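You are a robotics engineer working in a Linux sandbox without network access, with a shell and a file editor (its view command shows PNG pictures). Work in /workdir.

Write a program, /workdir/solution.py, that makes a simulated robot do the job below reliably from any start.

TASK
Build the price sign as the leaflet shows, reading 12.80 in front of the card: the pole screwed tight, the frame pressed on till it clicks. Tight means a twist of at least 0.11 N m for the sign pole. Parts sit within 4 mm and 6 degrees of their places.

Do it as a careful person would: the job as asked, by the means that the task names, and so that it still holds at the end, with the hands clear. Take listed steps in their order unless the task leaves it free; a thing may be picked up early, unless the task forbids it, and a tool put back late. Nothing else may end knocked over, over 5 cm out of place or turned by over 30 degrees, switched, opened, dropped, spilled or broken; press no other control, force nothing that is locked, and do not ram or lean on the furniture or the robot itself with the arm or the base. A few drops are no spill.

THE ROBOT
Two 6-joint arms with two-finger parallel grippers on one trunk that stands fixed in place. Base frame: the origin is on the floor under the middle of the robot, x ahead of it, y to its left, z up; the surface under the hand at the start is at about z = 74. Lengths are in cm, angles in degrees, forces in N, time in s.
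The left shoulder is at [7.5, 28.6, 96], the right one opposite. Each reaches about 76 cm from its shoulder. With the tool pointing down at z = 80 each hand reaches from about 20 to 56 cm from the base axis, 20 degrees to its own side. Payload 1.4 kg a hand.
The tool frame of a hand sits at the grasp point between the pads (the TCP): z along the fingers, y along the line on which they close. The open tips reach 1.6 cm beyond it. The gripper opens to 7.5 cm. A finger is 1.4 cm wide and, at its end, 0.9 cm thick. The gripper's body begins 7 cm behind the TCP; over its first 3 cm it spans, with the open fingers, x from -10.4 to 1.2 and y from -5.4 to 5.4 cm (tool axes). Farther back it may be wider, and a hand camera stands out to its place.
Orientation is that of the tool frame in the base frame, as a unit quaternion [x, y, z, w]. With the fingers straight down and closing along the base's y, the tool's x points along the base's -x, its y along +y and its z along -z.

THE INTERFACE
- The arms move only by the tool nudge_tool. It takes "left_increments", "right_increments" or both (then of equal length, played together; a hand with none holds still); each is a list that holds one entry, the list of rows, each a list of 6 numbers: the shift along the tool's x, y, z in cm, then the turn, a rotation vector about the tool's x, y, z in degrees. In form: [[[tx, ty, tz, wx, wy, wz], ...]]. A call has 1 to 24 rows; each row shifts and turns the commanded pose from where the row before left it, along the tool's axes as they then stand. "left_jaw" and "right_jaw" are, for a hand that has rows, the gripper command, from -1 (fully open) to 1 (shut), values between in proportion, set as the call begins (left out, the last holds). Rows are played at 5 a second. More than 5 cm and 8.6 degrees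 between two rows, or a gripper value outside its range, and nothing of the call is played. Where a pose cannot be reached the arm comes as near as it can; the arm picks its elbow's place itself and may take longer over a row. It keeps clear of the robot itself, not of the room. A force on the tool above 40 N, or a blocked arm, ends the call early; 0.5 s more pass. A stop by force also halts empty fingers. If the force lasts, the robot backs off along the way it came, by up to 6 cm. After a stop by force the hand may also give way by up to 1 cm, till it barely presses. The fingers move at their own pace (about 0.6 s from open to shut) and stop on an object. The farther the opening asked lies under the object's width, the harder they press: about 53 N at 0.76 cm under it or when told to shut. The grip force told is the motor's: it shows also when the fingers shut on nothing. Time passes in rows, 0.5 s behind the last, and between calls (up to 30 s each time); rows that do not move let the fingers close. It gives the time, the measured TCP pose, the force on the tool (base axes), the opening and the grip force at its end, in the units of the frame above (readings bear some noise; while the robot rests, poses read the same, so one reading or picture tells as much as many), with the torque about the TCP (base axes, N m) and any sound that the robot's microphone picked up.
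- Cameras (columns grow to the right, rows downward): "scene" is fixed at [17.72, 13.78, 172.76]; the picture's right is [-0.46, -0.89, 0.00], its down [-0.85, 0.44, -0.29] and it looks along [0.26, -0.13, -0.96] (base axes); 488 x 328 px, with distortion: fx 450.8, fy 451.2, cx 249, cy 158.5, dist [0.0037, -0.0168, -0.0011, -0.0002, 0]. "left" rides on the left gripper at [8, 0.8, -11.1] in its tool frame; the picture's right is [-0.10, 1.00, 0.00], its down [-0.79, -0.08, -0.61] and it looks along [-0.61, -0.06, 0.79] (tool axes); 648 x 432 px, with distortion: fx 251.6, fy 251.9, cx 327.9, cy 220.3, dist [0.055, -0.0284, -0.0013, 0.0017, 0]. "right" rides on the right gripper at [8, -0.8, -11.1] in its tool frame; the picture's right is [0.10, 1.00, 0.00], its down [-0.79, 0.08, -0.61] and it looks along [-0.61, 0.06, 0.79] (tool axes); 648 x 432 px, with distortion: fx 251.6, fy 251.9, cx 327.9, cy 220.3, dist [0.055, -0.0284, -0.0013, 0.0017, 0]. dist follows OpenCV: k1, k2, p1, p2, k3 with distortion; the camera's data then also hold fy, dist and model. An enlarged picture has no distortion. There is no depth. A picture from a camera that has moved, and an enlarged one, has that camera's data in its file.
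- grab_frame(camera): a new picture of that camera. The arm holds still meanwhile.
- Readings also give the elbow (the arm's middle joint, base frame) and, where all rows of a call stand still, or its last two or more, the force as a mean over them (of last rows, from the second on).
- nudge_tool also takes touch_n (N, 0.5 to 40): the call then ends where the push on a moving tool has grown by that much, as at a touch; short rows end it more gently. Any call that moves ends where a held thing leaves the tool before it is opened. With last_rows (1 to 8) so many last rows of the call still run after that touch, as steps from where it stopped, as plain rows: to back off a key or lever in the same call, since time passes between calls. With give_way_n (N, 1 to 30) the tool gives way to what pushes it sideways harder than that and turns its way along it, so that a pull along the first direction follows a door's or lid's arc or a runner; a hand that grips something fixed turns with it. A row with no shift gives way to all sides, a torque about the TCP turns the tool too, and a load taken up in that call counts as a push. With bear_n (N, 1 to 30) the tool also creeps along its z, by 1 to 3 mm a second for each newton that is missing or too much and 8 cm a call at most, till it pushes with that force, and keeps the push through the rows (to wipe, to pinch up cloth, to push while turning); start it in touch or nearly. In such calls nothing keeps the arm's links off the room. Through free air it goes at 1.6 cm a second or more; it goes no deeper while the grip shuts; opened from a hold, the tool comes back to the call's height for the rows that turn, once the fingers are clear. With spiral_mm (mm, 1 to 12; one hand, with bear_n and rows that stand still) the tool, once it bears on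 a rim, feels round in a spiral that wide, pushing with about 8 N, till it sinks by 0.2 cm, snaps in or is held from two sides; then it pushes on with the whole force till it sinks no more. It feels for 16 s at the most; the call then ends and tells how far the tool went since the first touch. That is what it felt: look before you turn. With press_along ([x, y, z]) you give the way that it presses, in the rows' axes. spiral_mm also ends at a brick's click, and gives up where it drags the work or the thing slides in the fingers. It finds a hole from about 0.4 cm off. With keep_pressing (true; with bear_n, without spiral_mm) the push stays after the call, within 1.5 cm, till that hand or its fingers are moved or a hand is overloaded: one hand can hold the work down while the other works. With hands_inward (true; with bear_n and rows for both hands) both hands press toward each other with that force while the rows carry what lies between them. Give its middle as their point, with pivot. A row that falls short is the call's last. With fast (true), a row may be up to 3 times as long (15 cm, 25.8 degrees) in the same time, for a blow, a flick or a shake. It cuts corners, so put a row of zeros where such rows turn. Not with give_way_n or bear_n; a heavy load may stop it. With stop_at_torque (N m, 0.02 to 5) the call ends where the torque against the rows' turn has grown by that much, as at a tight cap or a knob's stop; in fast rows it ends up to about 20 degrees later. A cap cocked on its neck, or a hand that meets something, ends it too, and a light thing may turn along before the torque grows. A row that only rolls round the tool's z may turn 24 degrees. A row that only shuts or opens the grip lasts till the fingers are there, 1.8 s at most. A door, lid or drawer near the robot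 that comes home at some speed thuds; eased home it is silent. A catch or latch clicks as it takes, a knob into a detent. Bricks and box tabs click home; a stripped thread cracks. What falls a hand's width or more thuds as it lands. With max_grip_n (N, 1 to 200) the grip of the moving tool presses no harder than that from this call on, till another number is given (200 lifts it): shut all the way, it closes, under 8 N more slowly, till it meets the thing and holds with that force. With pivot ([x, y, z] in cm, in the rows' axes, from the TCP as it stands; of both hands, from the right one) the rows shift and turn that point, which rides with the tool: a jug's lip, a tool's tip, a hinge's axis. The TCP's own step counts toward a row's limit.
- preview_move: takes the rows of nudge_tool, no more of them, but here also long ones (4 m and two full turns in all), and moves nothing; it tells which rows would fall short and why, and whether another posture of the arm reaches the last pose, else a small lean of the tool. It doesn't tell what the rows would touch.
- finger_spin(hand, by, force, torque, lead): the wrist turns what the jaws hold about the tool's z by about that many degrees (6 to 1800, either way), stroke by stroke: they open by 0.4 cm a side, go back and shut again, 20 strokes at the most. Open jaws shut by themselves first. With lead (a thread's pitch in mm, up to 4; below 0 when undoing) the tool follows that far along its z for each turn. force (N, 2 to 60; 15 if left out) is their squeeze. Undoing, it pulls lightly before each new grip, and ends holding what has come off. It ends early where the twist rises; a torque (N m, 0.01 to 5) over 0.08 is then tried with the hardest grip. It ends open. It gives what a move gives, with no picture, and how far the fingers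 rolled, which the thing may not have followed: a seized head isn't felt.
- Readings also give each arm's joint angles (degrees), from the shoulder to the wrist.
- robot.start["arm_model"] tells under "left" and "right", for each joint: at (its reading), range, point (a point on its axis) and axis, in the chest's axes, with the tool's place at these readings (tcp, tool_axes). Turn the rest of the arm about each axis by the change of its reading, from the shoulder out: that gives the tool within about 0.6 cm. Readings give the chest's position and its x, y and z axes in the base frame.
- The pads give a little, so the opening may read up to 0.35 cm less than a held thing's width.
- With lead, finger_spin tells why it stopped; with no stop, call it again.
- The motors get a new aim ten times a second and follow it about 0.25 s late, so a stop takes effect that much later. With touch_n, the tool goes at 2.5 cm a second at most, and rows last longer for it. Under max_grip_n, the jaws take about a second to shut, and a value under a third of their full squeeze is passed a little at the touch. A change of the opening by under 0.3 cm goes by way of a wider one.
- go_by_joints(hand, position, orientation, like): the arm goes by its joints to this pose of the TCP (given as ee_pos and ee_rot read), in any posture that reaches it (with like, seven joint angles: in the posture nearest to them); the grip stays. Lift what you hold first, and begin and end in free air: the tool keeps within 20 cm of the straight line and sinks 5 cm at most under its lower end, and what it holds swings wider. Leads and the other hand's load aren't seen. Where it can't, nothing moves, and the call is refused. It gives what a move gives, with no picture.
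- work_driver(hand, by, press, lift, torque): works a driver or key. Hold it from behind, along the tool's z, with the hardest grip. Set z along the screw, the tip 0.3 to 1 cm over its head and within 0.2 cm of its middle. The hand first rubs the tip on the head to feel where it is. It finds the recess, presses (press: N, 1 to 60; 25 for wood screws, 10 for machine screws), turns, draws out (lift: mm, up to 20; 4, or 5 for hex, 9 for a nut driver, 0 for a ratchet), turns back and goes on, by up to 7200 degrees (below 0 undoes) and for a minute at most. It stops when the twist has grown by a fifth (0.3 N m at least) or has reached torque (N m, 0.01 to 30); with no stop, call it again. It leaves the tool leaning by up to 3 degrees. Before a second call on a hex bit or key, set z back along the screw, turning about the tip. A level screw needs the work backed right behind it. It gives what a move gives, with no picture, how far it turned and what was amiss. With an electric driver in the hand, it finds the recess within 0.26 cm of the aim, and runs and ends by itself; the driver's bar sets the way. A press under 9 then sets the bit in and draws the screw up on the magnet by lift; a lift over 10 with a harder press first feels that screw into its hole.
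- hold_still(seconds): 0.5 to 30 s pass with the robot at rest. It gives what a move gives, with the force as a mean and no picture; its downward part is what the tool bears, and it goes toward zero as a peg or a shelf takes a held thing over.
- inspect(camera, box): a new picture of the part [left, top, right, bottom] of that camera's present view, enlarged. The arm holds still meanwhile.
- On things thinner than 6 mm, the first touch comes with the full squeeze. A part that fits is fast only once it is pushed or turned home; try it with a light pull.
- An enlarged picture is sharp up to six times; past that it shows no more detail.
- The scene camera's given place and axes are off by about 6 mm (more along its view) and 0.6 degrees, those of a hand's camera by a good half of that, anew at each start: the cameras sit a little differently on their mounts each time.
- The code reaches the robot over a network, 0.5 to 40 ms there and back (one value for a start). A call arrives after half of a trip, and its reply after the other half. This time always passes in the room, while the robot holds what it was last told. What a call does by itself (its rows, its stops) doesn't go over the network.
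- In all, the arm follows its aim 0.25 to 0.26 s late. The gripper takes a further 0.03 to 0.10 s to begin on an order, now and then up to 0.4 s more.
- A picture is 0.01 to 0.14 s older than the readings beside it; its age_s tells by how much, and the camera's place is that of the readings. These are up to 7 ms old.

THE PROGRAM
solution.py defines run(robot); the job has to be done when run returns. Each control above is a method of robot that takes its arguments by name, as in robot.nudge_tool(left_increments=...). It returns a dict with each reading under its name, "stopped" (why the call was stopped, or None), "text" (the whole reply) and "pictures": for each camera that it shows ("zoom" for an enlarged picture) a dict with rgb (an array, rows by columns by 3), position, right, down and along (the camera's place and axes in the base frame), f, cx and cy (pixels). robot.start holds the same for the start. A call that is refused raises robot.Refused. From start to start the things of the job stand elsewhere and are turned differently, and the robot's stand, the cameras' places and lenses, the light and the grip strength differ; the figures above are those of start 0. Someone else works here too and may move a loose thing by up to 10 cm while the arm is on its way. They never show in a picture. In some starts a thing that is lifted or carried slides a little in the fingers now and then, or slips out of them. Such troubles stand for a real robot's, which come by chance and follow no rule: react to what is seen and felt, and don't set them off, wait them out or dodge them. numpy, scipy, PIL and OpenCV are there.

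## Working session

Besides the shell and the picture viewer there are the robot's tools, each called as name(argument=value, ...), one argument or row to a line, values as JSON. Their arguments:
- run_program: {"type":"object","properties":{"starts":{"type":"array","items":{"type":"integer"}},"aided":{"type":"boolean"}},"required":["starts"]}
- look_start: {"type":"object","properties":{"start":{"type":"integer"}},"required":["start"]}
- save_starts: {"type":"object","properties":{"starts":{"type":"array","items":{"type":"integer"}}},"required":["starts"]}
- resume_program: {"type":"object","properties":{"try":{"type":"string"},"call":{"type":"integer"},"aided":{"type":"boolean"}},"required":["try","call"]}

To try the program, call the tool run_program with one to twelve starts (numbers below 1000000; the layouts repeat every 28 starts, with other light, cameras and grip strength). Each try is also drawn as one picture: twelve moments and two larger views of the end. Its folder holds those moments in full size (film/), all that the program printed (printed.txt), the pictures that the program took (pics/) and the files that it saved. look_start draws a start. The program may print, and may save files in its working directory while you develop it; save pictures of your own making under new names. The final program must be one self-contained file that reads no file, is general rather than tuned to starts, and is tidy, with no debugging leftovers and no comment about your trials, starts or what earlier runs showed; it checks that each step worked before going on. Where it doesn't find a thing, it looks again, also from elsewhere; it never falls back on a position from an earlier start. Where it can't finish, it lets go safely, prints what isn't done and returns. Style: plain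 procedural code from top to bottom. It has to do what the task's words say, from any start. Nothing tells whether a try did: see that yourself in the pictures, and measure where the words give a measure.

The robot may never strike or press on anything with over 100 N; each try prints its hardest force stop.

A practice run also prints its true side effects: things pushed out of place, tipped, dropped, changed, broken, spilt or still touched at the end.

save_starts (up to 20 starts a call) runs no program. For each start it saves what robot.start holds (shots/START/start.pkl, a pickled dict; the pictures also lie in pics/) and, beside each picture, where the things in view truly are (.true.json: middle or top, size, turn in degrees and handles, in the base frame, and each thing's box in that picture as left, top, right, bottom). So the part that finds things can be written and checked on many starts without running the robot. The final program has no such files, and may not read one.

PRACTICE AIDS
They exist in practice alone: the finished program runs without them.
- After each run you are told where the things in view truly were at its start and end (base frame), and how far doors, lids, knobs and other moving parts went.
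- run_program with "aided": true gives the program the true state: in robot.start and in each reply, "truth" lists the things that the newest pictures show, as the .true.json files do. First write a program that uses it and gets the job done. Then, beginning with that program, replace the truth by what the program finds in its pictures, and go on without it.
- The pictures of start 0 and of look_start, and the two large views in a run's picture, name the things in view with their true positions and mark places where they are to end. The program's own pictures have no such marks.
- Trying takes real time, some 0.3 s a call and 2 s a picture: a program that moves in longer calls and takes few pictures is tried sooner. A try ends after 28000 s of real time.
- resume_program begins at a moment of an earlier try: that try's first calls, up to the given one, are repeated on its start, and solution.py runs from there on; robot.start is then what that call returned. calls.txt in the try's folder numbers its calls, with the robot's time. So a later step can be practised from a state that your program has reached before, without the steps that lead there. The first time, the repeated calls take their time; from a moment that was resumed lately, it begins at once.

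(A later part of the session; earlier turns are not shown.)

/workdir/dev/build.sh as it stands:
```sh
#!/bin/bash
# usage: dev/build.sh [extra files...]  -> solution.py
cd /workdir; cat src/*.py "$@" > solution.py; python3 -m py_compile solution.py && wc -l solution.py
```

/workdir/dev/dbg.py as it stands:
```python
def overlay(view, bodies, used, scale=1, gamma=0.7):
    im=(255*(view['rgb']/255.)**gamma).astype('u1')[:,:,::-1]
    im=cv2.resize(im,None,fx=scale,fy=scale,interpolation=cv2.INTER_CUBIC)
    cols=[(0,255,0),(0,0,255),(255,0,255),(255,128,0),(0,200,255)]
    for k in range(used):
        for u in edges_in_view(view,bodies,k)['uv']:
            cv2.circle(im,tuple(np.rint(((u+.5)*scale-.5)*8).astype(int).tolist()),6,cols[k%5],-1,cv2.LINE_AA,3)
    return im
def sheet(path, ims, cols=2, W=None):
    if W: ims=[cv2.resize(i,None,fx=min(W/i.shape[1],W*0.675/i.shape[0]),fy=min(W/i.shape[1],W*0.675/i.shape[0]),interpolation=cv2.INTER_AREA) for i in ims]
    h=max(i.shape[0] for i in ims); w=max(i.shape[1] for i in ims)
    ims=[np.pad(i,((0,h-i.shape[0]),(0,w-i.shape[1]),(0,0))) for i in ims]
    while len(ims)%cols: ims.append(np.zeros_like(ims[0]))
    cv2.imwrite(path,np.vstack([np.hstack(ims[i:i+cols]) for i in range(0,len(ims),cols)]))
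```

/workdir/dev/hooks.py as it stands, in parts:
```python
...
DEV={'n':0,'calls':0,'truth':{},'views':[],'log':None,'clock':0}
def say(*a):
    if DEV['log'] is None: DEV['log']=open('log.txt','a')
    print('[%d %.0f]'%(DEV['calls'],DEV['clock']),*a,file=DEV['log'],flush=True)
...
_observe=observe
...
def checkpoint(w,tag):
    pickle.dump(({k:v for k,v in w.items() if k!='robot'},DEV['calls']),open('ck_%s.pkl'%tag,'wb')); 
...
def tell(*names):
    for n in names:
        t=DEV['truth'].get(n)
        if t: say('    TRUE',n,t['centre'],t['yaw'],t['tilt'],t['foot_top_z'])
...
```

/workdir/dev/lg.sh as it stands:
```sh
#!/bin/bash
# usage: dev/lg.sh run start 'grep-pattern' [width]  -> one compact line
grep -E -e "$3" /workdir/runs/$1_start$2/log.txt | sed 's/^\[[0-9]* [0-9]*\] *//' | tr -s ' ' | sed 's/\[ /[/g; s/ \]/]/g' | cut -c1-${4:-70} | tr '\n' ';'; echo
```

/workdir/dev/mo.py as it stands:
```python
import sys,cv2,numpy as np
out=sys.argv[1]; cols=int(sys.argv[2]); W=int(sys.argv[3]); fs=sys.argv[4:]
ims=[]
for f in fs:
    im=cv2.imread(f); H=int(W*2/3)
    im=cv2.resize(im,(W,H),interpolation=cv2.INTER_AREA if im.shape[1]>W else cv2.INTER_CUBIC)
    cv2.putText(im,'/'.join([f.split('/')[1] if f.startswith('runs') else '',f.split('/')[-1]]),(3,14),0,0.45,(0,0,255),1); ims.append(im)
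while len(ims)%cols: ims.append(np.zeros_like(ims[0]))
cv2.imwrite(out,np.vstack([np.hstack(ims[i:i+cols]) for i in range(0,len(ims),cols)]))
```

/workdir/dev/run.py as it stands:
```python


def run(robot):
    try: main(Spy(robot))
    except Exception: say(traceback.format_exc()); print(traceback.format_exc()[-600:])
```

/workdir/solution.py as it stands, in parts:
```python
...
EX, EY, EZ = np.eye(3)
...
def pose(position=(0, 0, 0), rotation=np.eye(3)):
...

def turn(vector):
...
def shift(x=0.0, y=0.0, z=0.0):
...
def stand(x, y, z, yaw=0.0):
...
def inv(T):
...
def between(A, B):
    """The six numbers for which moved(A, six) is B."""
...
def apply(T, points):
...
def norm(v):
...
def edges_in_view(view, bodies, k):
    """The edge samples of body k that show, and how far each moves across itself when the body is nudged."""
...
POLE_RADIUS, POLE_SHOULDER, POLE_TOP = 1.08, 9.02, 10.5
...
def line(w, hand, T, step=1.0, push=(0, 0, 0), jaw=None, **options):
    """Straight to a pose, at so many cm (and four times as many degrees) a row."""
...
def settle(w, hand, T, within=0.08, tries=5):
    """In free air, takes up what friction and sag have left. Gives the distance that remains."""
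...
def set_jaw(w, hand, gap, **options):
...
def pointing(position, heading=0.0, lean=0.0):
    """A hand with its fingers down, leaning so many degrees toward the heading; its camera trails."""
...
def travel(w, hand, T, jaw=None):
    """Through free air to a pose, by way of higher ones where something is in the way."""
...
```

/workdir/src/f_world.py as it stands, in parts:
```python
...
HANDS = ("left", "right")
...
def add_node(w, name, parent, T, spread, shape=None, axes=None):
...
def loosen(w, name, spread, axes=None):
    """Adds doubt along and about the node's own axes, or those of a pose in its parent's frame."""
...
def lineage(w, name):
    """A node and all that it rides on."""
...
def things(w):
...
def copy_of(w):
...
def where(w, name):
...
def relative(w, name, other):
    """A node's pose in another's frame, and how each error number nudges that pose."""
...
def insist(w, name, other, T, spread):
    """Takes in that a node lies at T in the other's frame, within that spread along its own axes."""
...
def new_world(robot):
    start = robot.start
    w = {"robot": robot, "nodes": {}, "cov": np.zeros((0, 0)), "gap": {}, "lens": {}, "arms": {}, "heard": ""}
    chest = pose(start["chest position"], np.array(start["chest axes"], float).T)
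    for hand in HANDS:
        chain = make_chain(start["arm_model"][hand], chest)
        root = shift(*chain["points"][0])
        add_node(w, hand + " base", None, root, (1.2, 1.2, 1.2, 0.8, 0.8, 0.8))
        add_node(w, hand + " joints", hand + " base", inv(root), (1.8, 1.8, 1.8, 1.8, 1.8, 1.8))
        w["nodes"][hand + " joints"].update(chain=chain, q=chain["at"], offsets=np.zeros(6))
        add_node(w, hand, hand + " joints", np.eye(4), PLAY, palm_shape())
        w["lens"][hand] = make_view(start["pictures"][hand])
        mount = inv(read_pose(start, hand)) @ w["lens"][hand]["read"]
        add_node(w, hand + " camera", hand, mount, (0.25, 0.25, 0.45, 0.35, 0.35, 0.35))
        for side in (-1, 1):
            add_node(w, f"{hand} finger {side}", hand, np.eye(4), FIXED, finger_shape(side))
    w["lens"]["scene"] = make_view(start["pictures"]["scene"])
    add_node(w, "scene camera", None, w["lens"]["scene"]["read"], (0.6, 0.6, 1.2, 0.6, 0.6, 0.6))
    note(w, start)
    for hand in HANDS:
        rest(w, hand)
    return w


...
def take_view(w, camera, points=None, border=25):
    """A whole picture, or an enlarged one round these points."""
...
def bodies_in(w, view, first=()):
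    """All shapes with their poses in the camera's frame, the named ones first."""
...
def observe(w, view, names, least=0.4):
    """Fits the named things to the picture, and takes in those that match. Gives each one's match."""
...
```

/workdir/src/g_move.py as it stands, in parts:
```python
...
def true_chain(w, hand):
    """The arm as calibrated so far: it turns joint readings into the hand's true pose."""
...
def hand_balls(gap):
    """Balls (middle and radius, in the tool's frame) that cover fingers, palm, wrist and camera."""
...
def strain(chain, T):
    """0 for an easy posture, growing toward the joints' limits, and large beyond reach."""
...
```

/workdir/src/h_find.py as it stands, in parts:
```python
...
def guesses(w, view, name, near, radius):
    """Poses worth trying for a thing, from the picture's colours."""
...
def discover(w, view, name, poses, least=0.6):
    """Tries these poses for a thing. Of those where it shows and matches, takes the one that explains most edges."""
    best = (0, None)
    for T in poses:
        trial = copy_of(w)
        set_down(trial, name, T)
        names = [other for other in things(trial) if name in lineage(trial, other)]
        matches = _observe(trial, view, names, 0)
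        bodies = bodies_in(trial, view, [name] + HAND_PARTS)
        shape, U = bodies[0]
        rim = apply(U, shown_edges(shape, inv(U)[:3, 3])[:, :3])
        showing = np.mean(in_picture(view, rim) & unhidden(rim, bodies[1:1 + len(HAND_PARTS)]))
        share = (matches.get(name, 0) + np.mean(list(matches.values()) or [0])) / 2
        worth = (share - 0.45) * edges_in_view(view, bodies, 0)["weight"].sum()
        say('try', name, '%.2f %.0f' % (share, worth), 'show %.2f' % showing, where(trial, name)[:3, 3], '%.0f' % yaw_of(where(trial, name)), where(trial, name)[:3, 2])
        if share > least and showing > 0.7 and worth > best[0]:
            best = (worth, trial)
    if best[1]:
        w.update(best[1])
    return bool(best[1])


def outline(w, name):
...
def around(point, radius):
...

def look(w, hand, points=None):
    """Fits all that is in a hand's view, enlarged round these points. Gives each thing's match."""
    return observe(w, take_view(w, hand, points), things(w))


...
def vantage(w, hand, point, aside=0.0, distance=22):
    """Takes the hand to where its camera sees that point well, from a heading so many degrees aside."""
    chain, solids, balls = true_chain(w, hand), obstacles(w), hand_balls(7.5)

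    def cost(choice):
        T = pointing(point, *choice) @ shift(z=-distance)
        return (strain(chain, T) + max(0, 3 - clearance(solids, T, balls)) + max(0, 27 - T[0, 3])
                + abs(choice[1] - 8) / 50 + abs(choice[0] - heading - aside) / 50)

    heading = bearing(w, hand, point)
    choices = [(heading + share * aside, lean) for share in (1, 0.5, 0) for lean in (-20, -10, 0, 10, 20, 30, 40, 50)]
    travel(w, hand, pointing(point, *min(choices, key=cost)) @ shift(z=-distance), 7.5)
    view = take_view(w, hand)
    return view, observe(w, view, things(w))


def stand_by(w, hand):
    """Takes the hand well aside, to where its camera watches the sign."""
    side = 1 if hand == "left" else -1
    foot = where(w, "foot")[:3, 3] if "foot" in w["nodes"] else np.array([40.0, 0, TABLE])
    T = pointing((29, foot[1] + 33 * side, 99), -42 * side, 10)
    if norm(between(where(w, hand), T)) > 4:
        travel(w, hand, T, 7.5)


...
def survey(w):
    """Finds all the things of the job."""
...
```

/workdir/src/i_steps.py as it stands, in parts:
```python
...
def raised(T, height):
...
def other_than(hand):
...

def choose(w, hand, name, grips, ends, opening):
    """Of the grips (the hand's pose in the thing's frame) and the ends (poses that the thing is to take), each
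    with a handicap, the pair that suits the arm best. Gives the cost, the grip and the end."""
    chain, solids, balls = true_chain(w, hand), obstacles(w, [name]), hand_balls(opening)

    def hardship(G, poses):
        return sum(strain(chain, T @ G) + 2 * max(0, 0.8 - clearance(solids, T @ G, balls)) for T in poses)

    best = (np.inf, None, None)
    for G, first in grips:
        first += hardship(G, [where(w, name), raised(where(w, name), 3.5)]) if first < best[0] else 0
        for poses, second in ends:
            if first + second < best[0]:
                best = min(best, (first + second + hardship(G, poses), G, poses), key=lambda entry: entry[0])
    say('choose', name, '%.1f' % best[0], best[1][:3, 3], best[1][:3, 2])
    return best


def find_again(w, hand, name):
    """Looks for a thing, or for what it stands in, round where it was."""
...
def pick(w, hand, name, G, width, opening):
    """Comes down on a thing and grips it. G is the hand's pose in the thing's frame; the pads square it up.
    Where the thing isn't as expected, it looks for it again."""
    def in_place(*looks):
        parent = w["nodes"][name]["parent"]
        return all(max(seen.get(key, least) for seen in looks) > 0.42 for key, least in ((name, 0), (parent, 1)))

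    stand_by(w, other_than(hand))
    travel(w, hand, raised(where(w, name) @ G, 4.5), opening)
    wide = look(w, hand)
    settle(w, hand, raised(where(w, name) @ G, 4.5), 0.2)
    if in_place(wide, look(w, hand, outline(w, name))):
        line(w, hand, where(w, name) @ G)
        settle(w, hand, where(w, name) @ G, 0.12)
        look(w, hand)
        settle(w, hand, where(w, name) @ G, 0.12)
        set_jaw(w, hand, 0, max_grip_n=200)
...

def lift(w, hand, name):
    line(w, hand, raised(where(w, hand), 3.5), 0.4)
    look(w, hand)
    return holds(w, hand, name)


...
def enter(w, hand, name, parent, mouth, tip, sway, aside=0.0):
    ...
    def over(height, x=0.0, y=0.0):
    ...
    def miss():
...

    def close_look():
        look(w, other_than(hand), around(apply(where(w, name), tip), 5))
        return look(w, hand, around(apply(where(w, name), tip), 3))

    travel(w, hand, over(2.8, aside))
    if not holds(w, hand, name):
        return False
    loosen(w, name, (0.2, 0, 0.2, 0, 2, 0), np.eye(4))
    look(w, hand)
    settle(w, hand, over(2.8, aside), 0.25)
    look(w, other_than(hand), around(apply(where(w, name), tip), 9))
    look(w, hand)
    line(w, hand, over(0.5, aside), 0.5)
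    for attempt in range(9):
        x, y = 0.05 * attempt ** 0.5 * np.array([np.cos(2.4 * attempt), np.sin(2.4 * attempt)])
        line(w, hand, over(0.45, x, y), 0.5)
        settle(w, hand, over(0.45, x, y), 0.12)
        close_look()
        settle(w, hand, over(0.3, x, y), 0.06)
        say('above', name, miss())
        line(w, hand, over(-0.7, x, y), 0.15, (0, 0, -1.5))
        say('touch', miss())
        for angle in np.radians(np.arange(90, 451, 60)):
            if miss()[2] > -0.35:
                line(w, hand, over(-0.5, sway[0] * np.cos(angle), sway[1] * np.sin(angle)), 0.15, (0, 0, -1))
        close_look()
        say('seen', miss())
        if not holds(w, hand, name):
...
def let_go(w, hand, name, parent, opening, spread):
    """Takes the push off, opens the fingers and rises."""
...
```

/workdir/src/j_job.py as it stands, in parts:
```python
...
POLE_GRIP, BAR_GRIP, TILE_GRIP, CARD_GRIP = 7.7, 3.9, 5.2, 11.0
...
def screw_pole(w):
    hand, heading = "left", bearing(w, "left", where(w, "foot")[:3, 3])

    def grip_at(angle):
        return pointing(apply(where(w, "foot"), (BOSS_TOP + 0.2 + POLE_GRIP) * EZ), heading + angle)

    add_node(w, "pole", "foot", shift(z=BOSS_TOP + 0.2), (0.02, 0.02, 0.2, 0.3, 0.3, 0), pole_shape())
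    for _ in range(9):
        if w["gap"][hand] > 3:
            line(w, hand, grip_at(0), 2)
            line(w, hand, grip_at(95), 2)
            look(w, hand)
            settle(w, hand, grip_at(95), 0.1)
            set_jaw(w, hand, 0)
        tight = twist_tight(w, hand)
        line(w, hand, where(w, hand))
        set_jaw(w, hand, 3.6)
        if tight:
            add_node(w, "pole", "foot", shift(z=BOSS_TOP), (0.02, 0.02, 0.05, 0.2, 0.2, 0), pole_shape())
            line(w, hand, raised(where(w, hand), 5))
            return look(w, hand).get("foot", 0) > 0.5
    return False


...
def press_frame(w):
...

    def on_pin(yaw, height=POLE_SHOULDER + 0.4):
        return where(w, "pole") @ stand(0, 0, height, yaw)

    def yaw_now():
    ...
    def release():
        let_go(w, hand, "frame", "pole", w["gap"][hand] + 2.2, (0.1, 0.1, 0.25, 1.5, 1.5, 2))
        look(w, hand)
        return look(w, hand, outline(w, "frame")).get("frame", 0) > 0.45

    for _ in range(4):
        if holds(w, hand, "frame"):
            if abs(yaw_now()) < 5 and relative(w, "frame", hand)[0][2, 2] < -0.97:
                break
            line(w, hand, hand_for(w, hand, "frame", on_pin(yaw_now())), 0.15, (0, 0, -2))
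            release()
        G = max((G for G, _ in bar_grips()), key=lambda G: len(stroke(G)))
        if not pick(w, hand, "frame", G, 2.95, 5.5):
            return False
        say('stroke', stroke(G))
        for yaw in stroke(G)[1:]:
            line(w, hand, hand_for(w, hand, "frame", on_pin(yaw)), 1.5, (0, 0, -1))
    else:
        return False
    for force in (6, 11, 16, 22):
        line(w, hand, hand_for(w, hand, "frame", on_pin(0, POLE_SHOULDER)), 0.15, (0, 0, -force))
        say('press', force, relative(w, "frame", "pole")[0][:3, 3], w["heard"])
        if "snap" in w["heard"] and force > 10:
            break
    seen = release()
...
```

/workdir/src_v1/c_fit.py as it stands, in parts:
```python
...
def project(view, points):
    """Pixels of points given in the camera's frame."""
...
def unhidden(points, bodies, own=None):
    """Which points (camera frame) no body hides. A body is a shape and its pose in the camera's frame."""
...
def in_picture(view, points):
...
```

```bash
cd /workdir; python3 - <<'E'
def sub(p,a,b,n=1):
    s=open(p).read(); assert s.count(a)>=1,(p,a); open(p,'w').write(s.replace(a,b) if n==0 else s.replace(a,b,n))
# --- look with refit
sub('src/h_find.py','''def look(w, hand, points=None):
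    """Fits all that is in a hand's view, enlarged round these points. Gives each thing's match."""
    return observe(w, take_view(w, hand, points), things(w))
''','''def with_parts(w, name):
    return [other for other in things(w) if name in lineage(w, other)]


def take_in(w, view):
    """Fits all things to a picture. What shows but doesn't match may have slid, turned or been moved, and is
    sought again in the same picture. Gives each thing's match."""
    matches = observe(w, view, things(w))
    for name in [name for name, share in matches.items() if share < 0.45]:
        parent, trial = w["nodes"][name]["parent"], copy_of(w)
        if edges_in_view(view, bodies_in(w, view, [name]), 0)["weight"].sum() < 12:
            continue
        if parent in HANDS:
            loosen(trial, name, (0.7, 0.05, 0.7, 1, 9, 1), np.eye(4))
        elif parent is None:
            loosen(trial, name, (1.2, 1.2, 0, 0, 0, 0 if name == "foot" else 7), shift(*where(w, name)[:3, 3]))
        elif (name, parent) == ("frame", "pole"):
            loosen(trial, name, (0, 0, 0.3, 0, 0, 7))
        else:
            continue
        again = _observe(trial, view, with_parts(w, name))
        say('REFIT', name, '%.2f %.2f' % (matches[name], again.get(name, 0)), between(where(w, name), where(trial, name)))
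        if again.get(name, 0) > 0.62:
            w.update(trial)
            matches.update(again)
        elif parent is None and view["f"] < 300:
            if discover(w, view, name, guesses(w, view, name, apply(where(w, name), 3.5 * EZ), 12), 0.68):
                say('MOVED', name, between(where(trial, name), where(w, name)))
                matches.update(observe(w, view, with_parts(w, name)))
    return matches


def look(w, hand, points=None):
    """Takes in a hand's view, enlarged round these points."""
    return take_in(w, take_view(w, hand, points))
''')
sub('src/h_find.py','''        names = [other for other in things(trial) if name in lineage(trial, other)]
        matches = _observe(trial, view, names, 0)''','''        matches = _observe(trial, view, with_parts(trial, name), 0)''')
sub('src/h_find.py','''    return view, observe(w, view, things(w))''','''    return view, take_in(w, view)''')
# --- squared grips
sub('src/i_steps.py','''def choose(w,''','''def squared(name, G):
    """The grip as it is once the pads have squared the thing up."""
    face = G[:3, 1] if name in ("foot", "pole") else np.round(G[:3, 1])
    return pose(G[:3, 3], turn(np.degrees(np.cross(G[:3, 1], face))) @ G[:3, :3])


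def choose(w,''')
sub('src/i_steps.py','hardship(G, poses), G, poses)','hardship(squared(name, G), poses), G, poses)')
sub('src/i_steps.py','''        first += hardship(G,''','''        first += 3 * sum(np.allclose(G, other) for other in w["failed"])
        first += hardship(G,''')
sub('src/f_world.py','"heard": ""}','"heard": "",\n         "failed": []}')
s=open('src/i_steps.py').read()
a=s.index('    stand_by(w, other_than(hand))\n    travel(w, hand, raised(where(w, name) @ G, 4.5), opening)'); b=s.index('def lift(')
s=s[:a]+'''    def over(height):
        return raised(where(w, name) @ G, height)

    def come_down():
        for height in (2.5, 0):
            line(w, hand, over(height))
            say('down', name, height, between(over(height), where(w, hand)))
            if norm(between(over(height), where(w, hand))[:3]) > 1:
                return False
        settle(w, hand, over(0), 0.12, 3)
        look(w, hand)
        return norm(between(over(0), where(w, hand))[:3]) < 1 and settle(w, hand, over(0), 0.12, 3) < 0.5

    stand_by(w, other_than(hand))
    for _ in range(3):
        goal = over(4.5)
        travel(w, hand, goal, opening)
        wide = look(w, hand)
        if norm(between(goal, over(4.5))) < 3:
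            break
    settle(w, hand, over(4.5), 0.2)
    if in_place(wide, look(w, hand, outline(w, name))):
        if come_down():
            set_jaw(w, hand, 0, max_grip_n=200)
            set_jaw(w, hand, 0)
            say('gap', name, w['gap'][hand])
            if -0.2 < w["gap"][hand] - width < 0.3:
                T, parent, G = relative(w, name, hand)[0], w["nodes"][name]["parent"], squared(name, G)
                T = T @ pose(G[:3, 3], turn(np.degrees(np.cross(G[:3, 1], T[1, :3])))) @ shift(*-G[:3, 3])
                T = shift(y=-(T @ G)[1, 3]) @ T
                add_node(w, name, hand, T, (0.15, 0.03, 0.15, 0.7, 1.5, 0.7), w["nodes"][name]["shape"], np.eye(4))
                w["nodes"][name]["gap"] = w["gap"][hand]
                if parent:
                    loosen(w, lineage(w, parent)[-1], (0.1, 0.1, 0, 0, 0, 0.4))
                return True
            set_jaw(w, hand, opening)
        w["failed"].append(G)
        line(w, hand, raised(where(w, hand), 5))
    find_again(w, hand, name)
    return False


'''+s[b:]
open('src/i_steps.py','w').write(s)
sub('src/i_steps.py','''    loosen(w, name, (0.2, 0, 0.2, 0, 2, 0), np.eye(4))
    look(w, hand)''','''    before = inv(relative(w, name, hand)[0])
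    loosen(w, name, (0.3, 0, 0.3, 0, 3, 0), np.eye(4))
    look(w, hand)''')
sub('src/i_steps.py',"say('above', name, miss())","say('above', name, miss(), 'slid', between(before, inv(relative(w, name, hand)[0])))")
# --- frame: don't click it before it faces the robot
sub('src/j_job.py','def on_pin(yaw, height=POLE_SHOULDER + 0.4):','def on_pin(yaw, height=POLE_SHOULDER + 0.6):')
sub('src/j_job.py','''on_pin(yaw_now())), 0.15, (0, 0, -2))''','''on_pin(yaw_now())), 0.15)''')
sub('src/j_job.py','''on_pin(yaw)), 1.5, (0, 0, -1))''','''on_pin(yaw)), 1.5)''')
sub('src/j_job.py','''        let_go(w, hand, "frame", "pole", w["gap"][hand] + 2.2, (0.1, 0.1, 0.25, 1.5, 1.5, 2))
''','''        loosen(w, "foot", (0.2, 0.2, 0, 0, 0, 0))
        let_go(w, hand, "frame", "pole", w["gap"][hand] + 2.2, (0.1, 0.1, 0.35, 1.5, 1.5, 2))
        insist(w, "frame", "pole", stand(0, 0, POLE_SHOULDER, yaw_now()), (0.05, 0.05, 9, 1, 1, 90))
''')
sub('src/j_job.py','''        set_jaw(w, hand, 3.6)
''','''        set_jaw(w, hand, 3.6)
        loosen(w, "foot", (0.1, 0.1, 0, 0, 0, 0))
''')
E
cat > dev/m9.py <<'E'
def probe(w):
    hand='right'; name='tile 0'; stand_by(w,'left')
    for lean in (37,48):
        G=pointing((0,0,TILE_GRIP),180,lean)
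        travel(w,hand,raised(where(w,name)@G,5.5),2.6); look(w,hand); settle(w,hand,raised(where(w,name)@G,5.5),.2); look(w,hand)
        for h in (4.5,3.5,2.8,2.1,1.4,.7,0):
            T=raised(where(w,name)@G,h)
            r=line(w,hand,T); d=between(T,where(w,hand)); say('h',lean,h,d,r['right_force'],apply(inv(where(w,hand)),apply(where(w,'frame'),(8.8,-1.5,4.5))))
            look(w,'left',around(where(w,'frame')[:3,3]+(-3,-9,1),7))
            if d[2]>0.9: break
        line(w,hand,raised(where(w,name)@G,5.5))
def main(robot):
    w=new_world(robot)
    steps=[(survey,),(place_foot,),(start_pole,),(screw_pole,),(start_frame,),(press_frame,)]+[(fit_tile,k) for k in range(4)]+[(fit_card,)]
    for f,*a in steps:
        if f is fit_tile and where(w,'tile 0')[0,3]<38 and where(w,'tile 0')[1,3]>-4 and not DEV.get('p'): DEV['p']=1; probe(w)
        for t in range(3):
            ok=f(w,*a); say('STEP',f.__name__,*a,ok); tell('sign foot','sign pole','number frame')
            if ok: break
        else: print('FAILED',f.__name__,a); return
        checkpoint(w,f.__name__+''.join(map(str,a)))
    stand_by(w,'right'); look(w,'left'); look(w,'right'); print('done')
E
dev/build.sh dev/hooks.py dev/run.py dev/m9.py; python3 -m pyflakes solution.py | head
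```

```text
1590 solution.py
python3.13: No module named pyflakes
```

run_program(
  starts=[13,6],
  aided=true,
)

```text
start 13: the program ran to its end; ended at 672 s after 555 calls; force stops 0; side effects: none; picture: runs/024_start13/film.png
truly, at the start (base frame, cm): number one tile middle [43.3, -15.0, 77.6], turned -98.0 degrees; number two tile middle [35.9, -16.6, 77.6], turned -98.0 degrees; number eight tile middle [38.0, -1.1, 77.6], turned -98.0 degrees; number zero tile middle [44.8, -4.7, 77.6], turned -98.0 degrees; rice wine card middle [54.2, -2.1, 80.5], turned -97.0 degrees; sign pole middle [40.2, 28.2, 80.4], turned -76.0 degrees; number frame middle [58.0, 34.2, 75.5], turned -84.0 degrees; number five tile middle [36.6, -11.4, 77.6], turned -98.0 degrees; number three tile middle [37.3, -6.3, 77.6], turned -98.0 degrees; number nine tile middle [44.0, -9.8, 77.6], turned -98.0 degrees; tile holder middle [40.5, -9.3, 75.0], turned -98.0 degrees; peg board middle [45.1, 29.4, 75.2], turned -76.0 degrees; sign foot middle [43.1, 10.5, 75.6], turned -90.0 degrees; card holder middle [54.3, -2.1, 75.2], turned -97.0 degrees; display hook middle [34.4, -40.1, 78.7], turned -90.0 degrees; display hook middle [34.4, -45.5, 78.7], turned -90.0 degrees
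truly, at the end (base frame, cm): number one tile middle [41.2, 16.8, 91.1], turned -80.0 degrees; number eight tile middle [42.8, 7.7, 91.1], turned -80.0 degrees; number zero tile middle [43.5, 4.0, 91.1], turned -80.0 degrees; rice wine card middle [44.3, 10.7, 94.0], turned -80.0 degrees; sign pole middle [43.1, 10.5, 81.3], turned 5.0 degrees; number frame middle [43.1, 10.5, 88.1], turned -80.0 degrees; number five tile middle [36.5, -11.4, 77.6], turned -98.0 degrees; number three tile middle [37.2, -6.3, 77.6], turned -98.0 degrees; display hook middle [34.4, -40.1, 78.7], turned -90.0 degrees; number nine tile middle [44.0, -9.8, 77.6], turned -98.0 degrees; tile holder middle [40.4, -9.3, 75.0], turned -98.0 degrees; display hook middle [34.4, -45.5, 78.7], turned -90.0 degrees; peg board middle [45.2, 28.7, 75.2], turned -74.0 degrees; hook holder middle [36.4, -45.5, 76.8], turned -90.0 degrees; display hook middle [34.4, -50.9, 78.7], turned -90.0 degrees; folded t-shirt middle [29.0, 72.0, 77.1], turned -89.0 degrees
done

start 6: the program ran to its end; ended at 667 s after 529 calls; force stops 0; side effects: none; picture: runs/024_start6/film.png
truly, at the start (base frame, cm): number one tile middle [53.3, -18.8, 77.6], turned -94.0 degrees; number two tile middle [45.9, -20.8, 77.6], turned -94.0 degrees; number eight tile middle [47.1, -5.2, 77.6], turned -94.0 degrees; number zero tile middle [54.1, -8.4, 77.6], turned -94.0 degrees; rice wine card middle [62.7, -12.8, 80.5], turned -84.0 degrees; sign pole middle [41.8, 24.7, 80.4], turned -103.0 degrees; number frame middle [57.4, 20.4, 76.4], turned -170.0 degrees; peg board middle [46.7, 23.6, 75.2], turned -103.0 degrees; display hook middle [44.4, -45.1, 78.7], turned -90.0 degrees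; sign foot middle [53.1, 5.5, 75.6], turned -90.0 degrees; display hook middle [44.4, -50.5, 78.7], turned -90.0 degrees; display hook middle [44.4, -55.9, 78.7], turned -90.0 degrees; number three tile middle [46.7, -10.4, 77.6], turned -94.0 degrees; hook holder middle [46.4, -50.5, 76.8], turned -90.0 degrees; chalk box middle [42.6, -68.5, 79.3], turned -95.0 degrees; number five tile middle [46.3, -15.6, 77.6], turned -94.0 degrees
truly, at the end (base frame, cm): number one tile middle [42.4, 15.9, 91.1], turned -88.0 degrees; number two tile middle [42.6, 12.0, 91.1], turned -87.0 degrees; number eight tile middle [42.7, 6.8, 91.1], turned -87.0 degrees; number zero tile middle [42.8, 2.9, 91.1], turned -88.0 degrees; rice wine card middle [44.0, 9.4, 94.0], turned -88.0 degrees; sign pole middle [43.3, 9.4, 81.3], turned -27.0 degrees; number frame middle [43.3, 9.4, 88.1], turned -88.0 degrees; number five tile middle [46.2, -15.6, 77.6], turned -94.0 degrees; number three tile middle [46.6, -10.4, 77.6], turned -94.0 degrees; tile holder middle [50.0, -13.3, 75.0], turned -94.0 degrees; number nine tile middle [53.6, -13.6, 77.6], turned -94.0 degrees; display hook middle [44.4, -45.1, 78.7], turned -90.0 degrees; folded t-shirt middle [39.0, 67.0, 77.1], turned -89.0 degrees; peg board middle [46.7, 23.6, 75.2], turned -103.0 degrees; folded t-shirt middle [40.0, 67.4, 75.0], turned -91.0 degrees; display hook middle [44.4, -50.5, 78.7], turned -90.0 degrees
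done
```

```bash
cd /workdir; dev/lg.sh 024 13 '\] h |TRUE sign foot|TRUE number frame' 130 | tr ';' '\n' | uniq | head -40; dev/lg.sh 024 13 'REFIT|MOVED|FIND|choose' 80;  dev/lg.sh 024 6 'REFIT|MOVED|FIND|heard|TRUE sign foot' 80
```

```text
TRUE sign foot [43.1, 10.5, 75.6] -90.0 0 [74.0, 77.2]
TRUE number frame [58.0, 34.2, 75.5] -84.0 90 [74.0, 77.0]
TRUE sign foot [43.1, 10.5, 75.6] -90.0 0 [74.0, 77.2]
TRUE number frame [58.0, 34.2, 75.5] -84.0 90 [74.0, 77.0]
TRUE sign foot [43.1, 10.5, 75.6] -90.0 0 [74.0, 77.3]
TRUE number frame [58.0, 34.2, 75.5] -84.0 90 [74.0, 77.0]
TRUE sign foot [43.1, 10.5, 75.6] -89.0 0 [74.0, 77.2]
TRUE number frame [58.0, 34.2, 75.5] -84.0 90 [74.0, 77.0]
TRUE sign foot [43.1, 10.5, 75.6] -89.0 0 [74.0, 77.2]
TRUE number frame [58.0, 34.2, 75.5] -84.0 90 [74.0, 77.0]
TRUE sign foot [43.1, 10.5, 75.6] -89.0 0 [74.0, 77.2]
TRUE number frame [44.8, 30.9, 76.7] 16.0 90 [75.2, 78.2]
TRUE sign foot [43.1, 10.5, 75.6] -89.0 0 [74.0, 77.2]
TRUE number frame [43.0, 10.5, 88.9] -91.0 0 [85.8, 91.9]
TRUE sign foot [43.1, 10.5, 75.6] -89.0 0 [74.0, 77.2]
TRUE number frame [43.1, 10.5, 88.1] -91.0 0 [85.0, 91.1]
h 37 4.5 [-0.03 0.1 0.67 0.27 -0.17 -0.04] [2.3, 0.6, 1.7] [-5.56 -3.11 -1.76]
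h 37 3.5 [-0.02 0.13 0.69 0.2 -0.19 0.29] [-0.1, 0.8, 1.7] [-6.13 -3.13 -2.55]
h 37 2.8 [-0.01 0.16 0.6 0.28 -0.27 0.27] [-1.1, -0.7, 2.6] [-6.58 -3.14 -3.18]
h 37 2.1 [0.08 0.2 1.22 0.45 -0.46 0.3] [-1.7, -2.5, 5.5] [-6.6 -3.08 -3.25]
h 48 4.5 [0.07 0.07 0.55 0.75 -0.49 0.34] [0.1, 0.1, 1.5] [-5.89 -3.06 -0.67]
h 48 3.5 [0.15 0.08 0.47 0.66 -0.38 0.29] [-0.4, 0.1, 1.7] [-6.69 -2.98 -1.41]
h 48 2.8 [0.07 0.05 0.4 0.59 -0.3 0.32] [-0.7, -0.1, 1.2] [-7.3 -3.05 -1.89]
h 48 2.1 [0.09 0.06 0.51 0.6 -0.31 0.32] [0.0, -0.6, 1.7] [-7.72 -3.03 -2.29]
h 48 1.4 [0.17 0.1 0.49 0.6 -0.31 0.32] [-0.3, -0.6, 1.7] [-8.24 -2.96 -2.81]
h 48 0.7 [0.15 0.02 0.47 0.6 -0.31 0.32] [-0.1, 0.0, 1.2] [-8.83 -2.97 -3.22]
h 48 0 [0.24 0.27 0.84 0.83 -0.8 0.38] [-0.2, -0.5, 3.4] [-8.9 -3. -3.57]
TRUE sign foot [43.1, 10.5, 75.6] -89.0 0 [74.0, 77.2]
TRUE number frame [43.1, 10.5, 88.1] -90.0 0 [85.0, 91.1]
TRUE sign foot [43.1, 10.5, 75.6] -89.0 0 [74.0, 77.2]
TRUE number frame [43.1, 10.5, 88.1] -90.0 0 [85.0, 91.1]
TRUE sign foot [43.1, 10.5, 75.6] -89.0 0 [74.0, 77.2]
TRUE number frame [43.1, 10.5, 88.1] -80.0 0 [85.0, 91.1]
TRUE sign foot [43.1, 10.5, 75.6] -89.0 0 [74.0, 77.2]
TRUE number frame [43.1, 10.5, 88.1] -80.0 0 [85.0, 91.1]
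TRUE sign foot [43.1, 10.5, 75.6] -89.0 0 [74.0, 77.2]
TRUE number frame [43.1, 10.5, 88.1] -80.0 0 [85.0, 91.1]
TRUE sign foot [43.1, 10.5, 75.6] -89.0 0 [74.0, 77.2]
TRUE number frame [43.1, 10.5, 88.1] -80.0 0 [85.0, 91.1]
TRUE sign foot [43.1, 10.5, 75.6] -89.0 0 [74.0, 77.2]
choose pole 0.0 [0. 0. 7.7] [0. 0. -1.];REFIT pole 0.35 0.62 [-0.05 -0.16 0.17 1.06 -0.72 0.03];choose frame 1470.7 [-0. -1.78 5.86] [0. 0.91 -0.42];choose frame 1.8 [4.5 -0.6 3.5] [0.5 0.87 -0.];FIND AGAIN frame frame;choose frame 1470.2 [-0. -1.78 5.86] [0. 0.91 -0.42];choose frame 2.0 [-4.5 -0.6 3.5] [0. 1. -0.];REFIT board 0.35 0.80 [0.11 -0.63 0. -0.01 0. 2.58];choose frame 0.0 [-0. -1.61 6.12] [0. 0.77 -0.64];REFIT frame 0.44 0.93 [0.5 0. 0.11 0.07 -8.23 -0.21];choose tile 6 0.2 [0. 0. 5.2] [-0.71 0. -0.71];choose tile 3 0.2 [0. 0. 5.2] [-0.71 0. -0.71];choose tile 0 0.9 [0. 0. 5.2] [-0.6 0. -0.8];FIND AGAIN tile 0 rack;choose tile 0 2.2 [0. 0. 5.2] [-0.5 0. -0.87];REFIT frame 0.24 0.83 [0. -0.05 -0.04 0.12 0.03 10.31];choose tile 0 0.2 [0. 0. 5.2] [-0.71 0. -0.71];choose tile 4 0.2 [0. 0. 5.2] [-0.71 0. -0.71];choose card 0.3 [6. 0. 11.] [-0.77 0. -0.64];REFIT board 0.02 0.89 [-0.19 0.66 -0. 0. 0. 1.08];REFIT board 0.03 0.74 [0.26 -0.84 -0. 0. -0. -0.94];
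TRUE sign foot [53.1, 5.5, 75.6] -90.0 0 [74.0, 77.2];TRUE sign foot [43.5, 9.4, 75.6] -90.0 0 [74.0, 77.2];REFIT frame 0.40 0.48 [-0.43 -0.37 0. -0. -0. -2.58];TRUE sign foot [43.5, 9.4, 75.6] -90.0 0 [74.0, 77.2];TRUE sign foot [43.3, 9.4, 75.6] -88.0 0 [74.0, 77.2];TRUE sign foot [43.3, 9.4, 75.6] -88.0 0 [74.0, 77.2];nudge_tool {} | heard: snap ['heard'];TRUE sign foot [43.3, 9.4, 75.6] -88.0 0 [74.0, 77.2];REFIT frame 0.42 0.62 [0.02 -0. -0.03 0.08 -0.18 -3.07];REFIT frame 0.37 0.88 [-0.01 -0.01 0.1 -0.08 0.14 2.91];TRUE sign foot [43.3, 9.4, 75.6] -88.0 0 [74.0, 77.2];TRUE sign foot [43.3, 9.4, 75.6] -88.0 0 [74.0, 77.2];REFIT rack 0.33 0.81 [-0.03 0.24 0. 0. -0. -0.1];FIND AGAIN tile 0 rack;TRUE sign foot [43.3, 9.4, 75.6] -88.0 0 [74.0, 77.2];TRUE sign foot [43.3, 9.4, 75.6] -88.0 0 [74.0, 77.2];TRUE sign foot [43.3, 9.4, 75.6] -88.0 0 [74.0, 77.2];REFIT easel 0.09 0.43 [2.45 -0.8 0. -0. 0. -6.02];REFIT easel 0.38 0.86 [0.44 -0.23 0. 0. 0. -19.13];TRUE sign foot [43.3, 9.4, 75.6] -88.0 0 [74.0, 77.2];
```

```bash
cd /workdir; grep -A1 -E '\] h (37 2.1|48 0 )' runs/024_start13/log.txt | grep obs | cut -c1-60; ids=$(grep -A1 -E '\] h (37 2.1|48 0 )' runs/024_start13/log.txt | grep obs | awk '{printf "runs/024_start13/o%03d.jpg ",$4}'); python3 dev/mo.py /tmp/m.png 2 640 $ids
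```

```text
[242 365] obs 68 l f1205 foot=0.99 frame=0.92 pole=0.40 rack
[261 377] obs 77 l f1207 foot=0.99 frame=0.92 pole=0.41 rack
```

View /tmp/m.png

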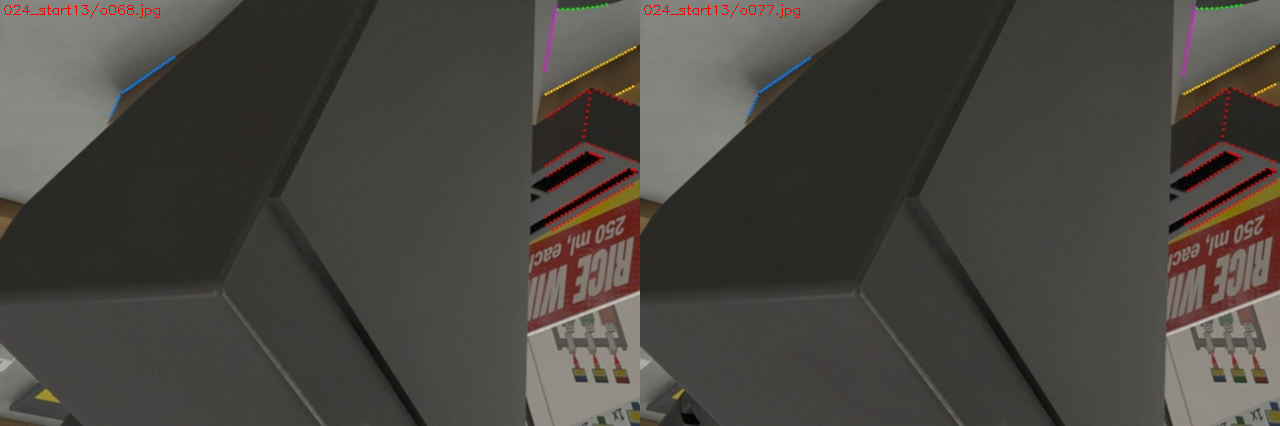

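```bash
cd /workdir; cat > dev/t34.py <<'E'
import sys; sys.path.insert(0,'dev')
from lib import *
w,_=pickle.load(open('runs/024_start13/ck_press_frame.pkl','rb'))
for hand,side in (('left',1),('right',-1)):
    M=relative(w,hand+' camera',hand)[0]; ch=true_chain(w,hand)
    parts=[(w['nodes'][hand]['shape'],inv(M))]+[(w['nodes'][f'{hand} finger {s}']['shape'],inv(M)@shift(y=s*3.75)) for s in (-1,1)]
    for x0,z0 in ((29,99),(27,95)):
      for lean in (10,25,40,50):
        row=[]
        for head in (-10,-20,-30,-42,-55,-65):
            vis=[];st=[]
            for fx in (33,38,43):
                for fy in (-2,5,12):
                    T=pointing((x0,fy+33*side,z0),head*side,lean); C=T@M
                    P=np.array([(fx,fy+y,z) for y in (-10,-6,-2,2,6,10) for z in (87,90,93,96)] if side>0 else [(fx,fy+y,z) for y in (-6,0,6) for z in (75,78,86,89)],float)
                    p=apply(inv(C),P); vis.append(np.mean(in_picture(w['lens'][hand],p)&unhidden(p,parts))); st.append(strain(ch,T))
            row.append('%d: %.2f/%.1f'%(head,min(vis),max(st)))
        print(hand,x0,z0,lean,'  '.join(row))
E
python3 dev/t34.py
```

```text
left 29 99 10 -10: 0.75/0.0  -20: 0.25/0.0  -30: 0.00/0.0  -42: 0.00/0.0  -55: 0.12/0.0  -65: 0.21/0.1
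left 29 99 25 -10: 0.75/0.0  -20: 0.75/0.0  -30: 0.17/0.0  -42: 0.00/0.0  -55: 0.12/0.2  -65: 1.00/1.0
left 29 99 40 -10: 0.67/0.0  -20: 1.00/0.0  -30: 0.75/0.0  -42: 0.46/0.0  -55: 0.29/5.3  -65: 1.00/80.8
left 29 99 50 -10: 0.50/0.0  -20: 1.00/0.0  -30: 0.96/0.0  -42: 0.83/0.0  -55: 0.79/64.1  -65: 1.00/136.8
left 27 95 10 -10: 0.62/0.0  -20: 0.00/0.0  -30: 0.00/0.1  -42: 0.00/0.1  -55: 0.04/0.0  -65: 0.04/0.0
left 27 95 25 -10: 0.79/0.0  -20: 0.38/0.0  -30: 0.00/0.0  -42: 0.00/0.0  -55: 0.25/0.0  -65: 0.67/0.0
left 27 95 40 -10: 0.79/0.0  -20: 0.79/0.0  -30: 0.33/0.0  -42: 0.25/0.0  -55: 0.33/0.1  -65: 1.00/32.8
left 27 95 50 -10: 0.83/0.0  -20: 0.96/0.0  -30: 0.75/0.0  -42: 0.62/0.0  -55: 0.54/27.5  -65: 1.00/82.1
right 29 99 10 -10: 1.00/0.0  -20: 0.67/0.0  -30: 0.00/0.0  -42: 0.00/0.0  -55: 0.17/0.0  -65: 0.58/0.0
right 29 99 25 -10: 1.00/0.0  -20: 1.00/0.0  -30: 0.58/0.0  -42: 0.42/0.0  -55: 0.33/0.0  -65: 1.00/0.0
right 29 99 40 -10: 0.83/0.0  -20: 1.00/0.0  -30: 1.00/0.0  -42: 0.75/0.0  -55: 0.75/0.0  -65: 1.00/0.0
right 29 99 50 -10: 0.58/0.0  -20: 1.00/0.0  -30: 1.00/0.0  -42: 1.00/0.0  -55: 1.00/0.0  -65: 1.00/0.2
right 27 95 10 -10: 0.83/0.0  -20: 0.25/0.0  -30: 0.00/0.0  -42: 0.00/0.0  -55: 0.33/0.1  -65: 0.50/0.1
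right 27 95 25 -10: 1.00/0.0  -20: 0.75/0.0  -30: 0.33/0.0  -42: 0.17/0.0  -55: 0.42/0.0  -65: 1.00/0.1
right 27 95 40 -10: 1.00/0.1  -20: 1.00/0.0  -30: 0.83/0.0  -42: 0.58/0.0  -55: 0.67/0.0  -65: 1.00/0.0
right 27 95 50 -10: 0.67/0.0  -20: 1.00/0.1  -30: 1.00/0.0  -42: 0.83/0.0  -55: 0.92/0.0  -65: 1.00/0.0
```

```bash
cd /workdir; sed -i 's/T = pointing((29, foot\[1\] + 33 \* side, 99), -42 \* side, 10)/T = pointing((31, foot[1] + 33 * side, 99), -22 * side, 42)/' src/h_find.py; grep -n 'pointing((31' src/h_find.py; cat > dev/m8.py <<'E'
def main(robot):
    w=new_world(robot)
    say('STEP',survey(w)); checkpoint(w,'survey')
    travel(w,'left',pointing((36,17,92),-22,55),7.5)
    for k,(h,l) in enumerate(((0,0),(90,0),(45,0),(90,40))):
        travel(w,'right',pointing((36,-9,88),h,l),2.6)
        v=take_view(w,'left',apply(where(w,'right'),hand_balls(2.6)[:,:3]),20); observe(w,v,things(w))
E
dev/build.sh dev/hooks.py dev/run.py dev/m8.py; cat > dev/t32.py <<'E'
import sys; sys.path.insert(0,'dev')
from lib import *
ims=[]
for f in sorted(glob.glob('runs/025_start21/v*.pkl'))[-4:]:
    v=pickle.load(open(f,'rb')); T=v['poses']['right']; B=hand_balls(2.6)
    im=np.ascontiguousarray((255*(v['rgb']/255.)**.5).astype('u1')[:,:,::-1])
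    for P,c in (([(0,0,0)],(0,255,0)),([(-6.6,-3.1,-3.2),(-8.9,-3,-3.5)],(0,0,255)),([(x,y,z) for x in (-10.4,1.2) for y in (-5.4,5.4) for z in (-7,-10)],(255,128,0))):
        for u in project(v,apply(T,P)): cv2.circle(im,tuple(np.rint(u).astype(int).tolist()),3,c,-1)
    ims.append(im[::-1,::-1])
cv2.imwrite('/tmp/m.png',np.vstack([np.hstack(ims[:2]),np.hstack(ims[2:4])]))
E
```

```text
194:    T = pointing((31, foot[1] + 33 * side, 99), -22 * side, 42)
1575 solution.py
```

run_program(
  starts=[21],
)

```text
start 21: the program ran to its end; ended at 66 s after 51 calls; force stops 0; side effects: none; picture: runs/025_start21/film.png
truly, at the start (base frame, cm): number one tile middle [29.8, -25.3, 77.6], turned -95.0 degrees; number two tile middle [22.4, -27.3, 77.6], turned -95.0 degrees; number eight tile middle [23.6, -11.8, 77.6], turned -95.0 degrees; number zero tile middle [30.6, -14.9, 77.6], turned -95.0 degrees; rice wine card middle [42.9, -20.4, 80.5], turned -102.0 degrees; sign pole middle [22.2, 17.4, 80.4], turned -90.0 degrees; number frame middle [31.7, 17.4, 78.2], turned -90.0 degrees; number nine tile middle [30.2, -20.1, 77.6], turned -95.0 degrees; number five tile middle [22.8, -22.2, 77.6], turned -95.0 degrees; sign foot middle [33.1, 0.5, 75.6], turned -90.0 degrees; number three tile middle [23.2, -17.0, 77.6], turned -95.0 degrees; tile holder middle [26.6, -19.8, 75.0], turned -95.0 degrees; peg board middle [27.2, 17.4, 75.2], turned -90.0 degrees; card holder middle [43.0, -20.4, 75.2], turned -102.0 degrees; display hook middle [24.4, -50.1, 78.7], turned -90.0 degrees; display hook middle [24.4, -55.5, 78.7], turned -90.0 degrees
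truly, at the end (base frame, cm): number one tile middle [29.8, -25.3, 77.6], turned -95.0 degrees; number two tile middle [22.4, -27.3, 77.6], turned -95.0 degrees; number eight tile middle [23.6, -11.8, 77.6], turned -95.0 degrees; number zero tile middle [30.6, -14.9, 77.6], turned -95.0 degrees; rice wine card middle [42.9, -20.4, 80.5], turned -102.0 degrees; sign pole middle [22.2, 17.4, 80.4], turned -90.0 degrees; number frame middle [31.7, 17.4, 78.2], turned -90.0 degrees; sign foot middle [33.1, 0.5, 75.6], turned -90.0 degrees; number nine tile middle [30.2, -20.1, 77.6], turned -95.0 degrees; card holder middle [43.0, -20.4, 75.2], turned -102.0 degrees; number three tile middle [23.2, -17.0, 77.6], turned -95.0 degrees; tile holder middle [26.6, -19.8, 75.0], turned -95.0 degrees; peg board middle [27.2, 17.4, 75.2], turned -90.0 degrees; number five tile middle [22.8, -22.2, 77.6], turned -95.0 degrees; leaflet middle [60.4, 5.9, 87.3], turned -93.0 degrees; leaflet middle [61.7, -41.5, 87.3], turned -90.0 degrees
```

```bash
cd /workdir; python3 dev/t32.py
```

```text
(no output)
```

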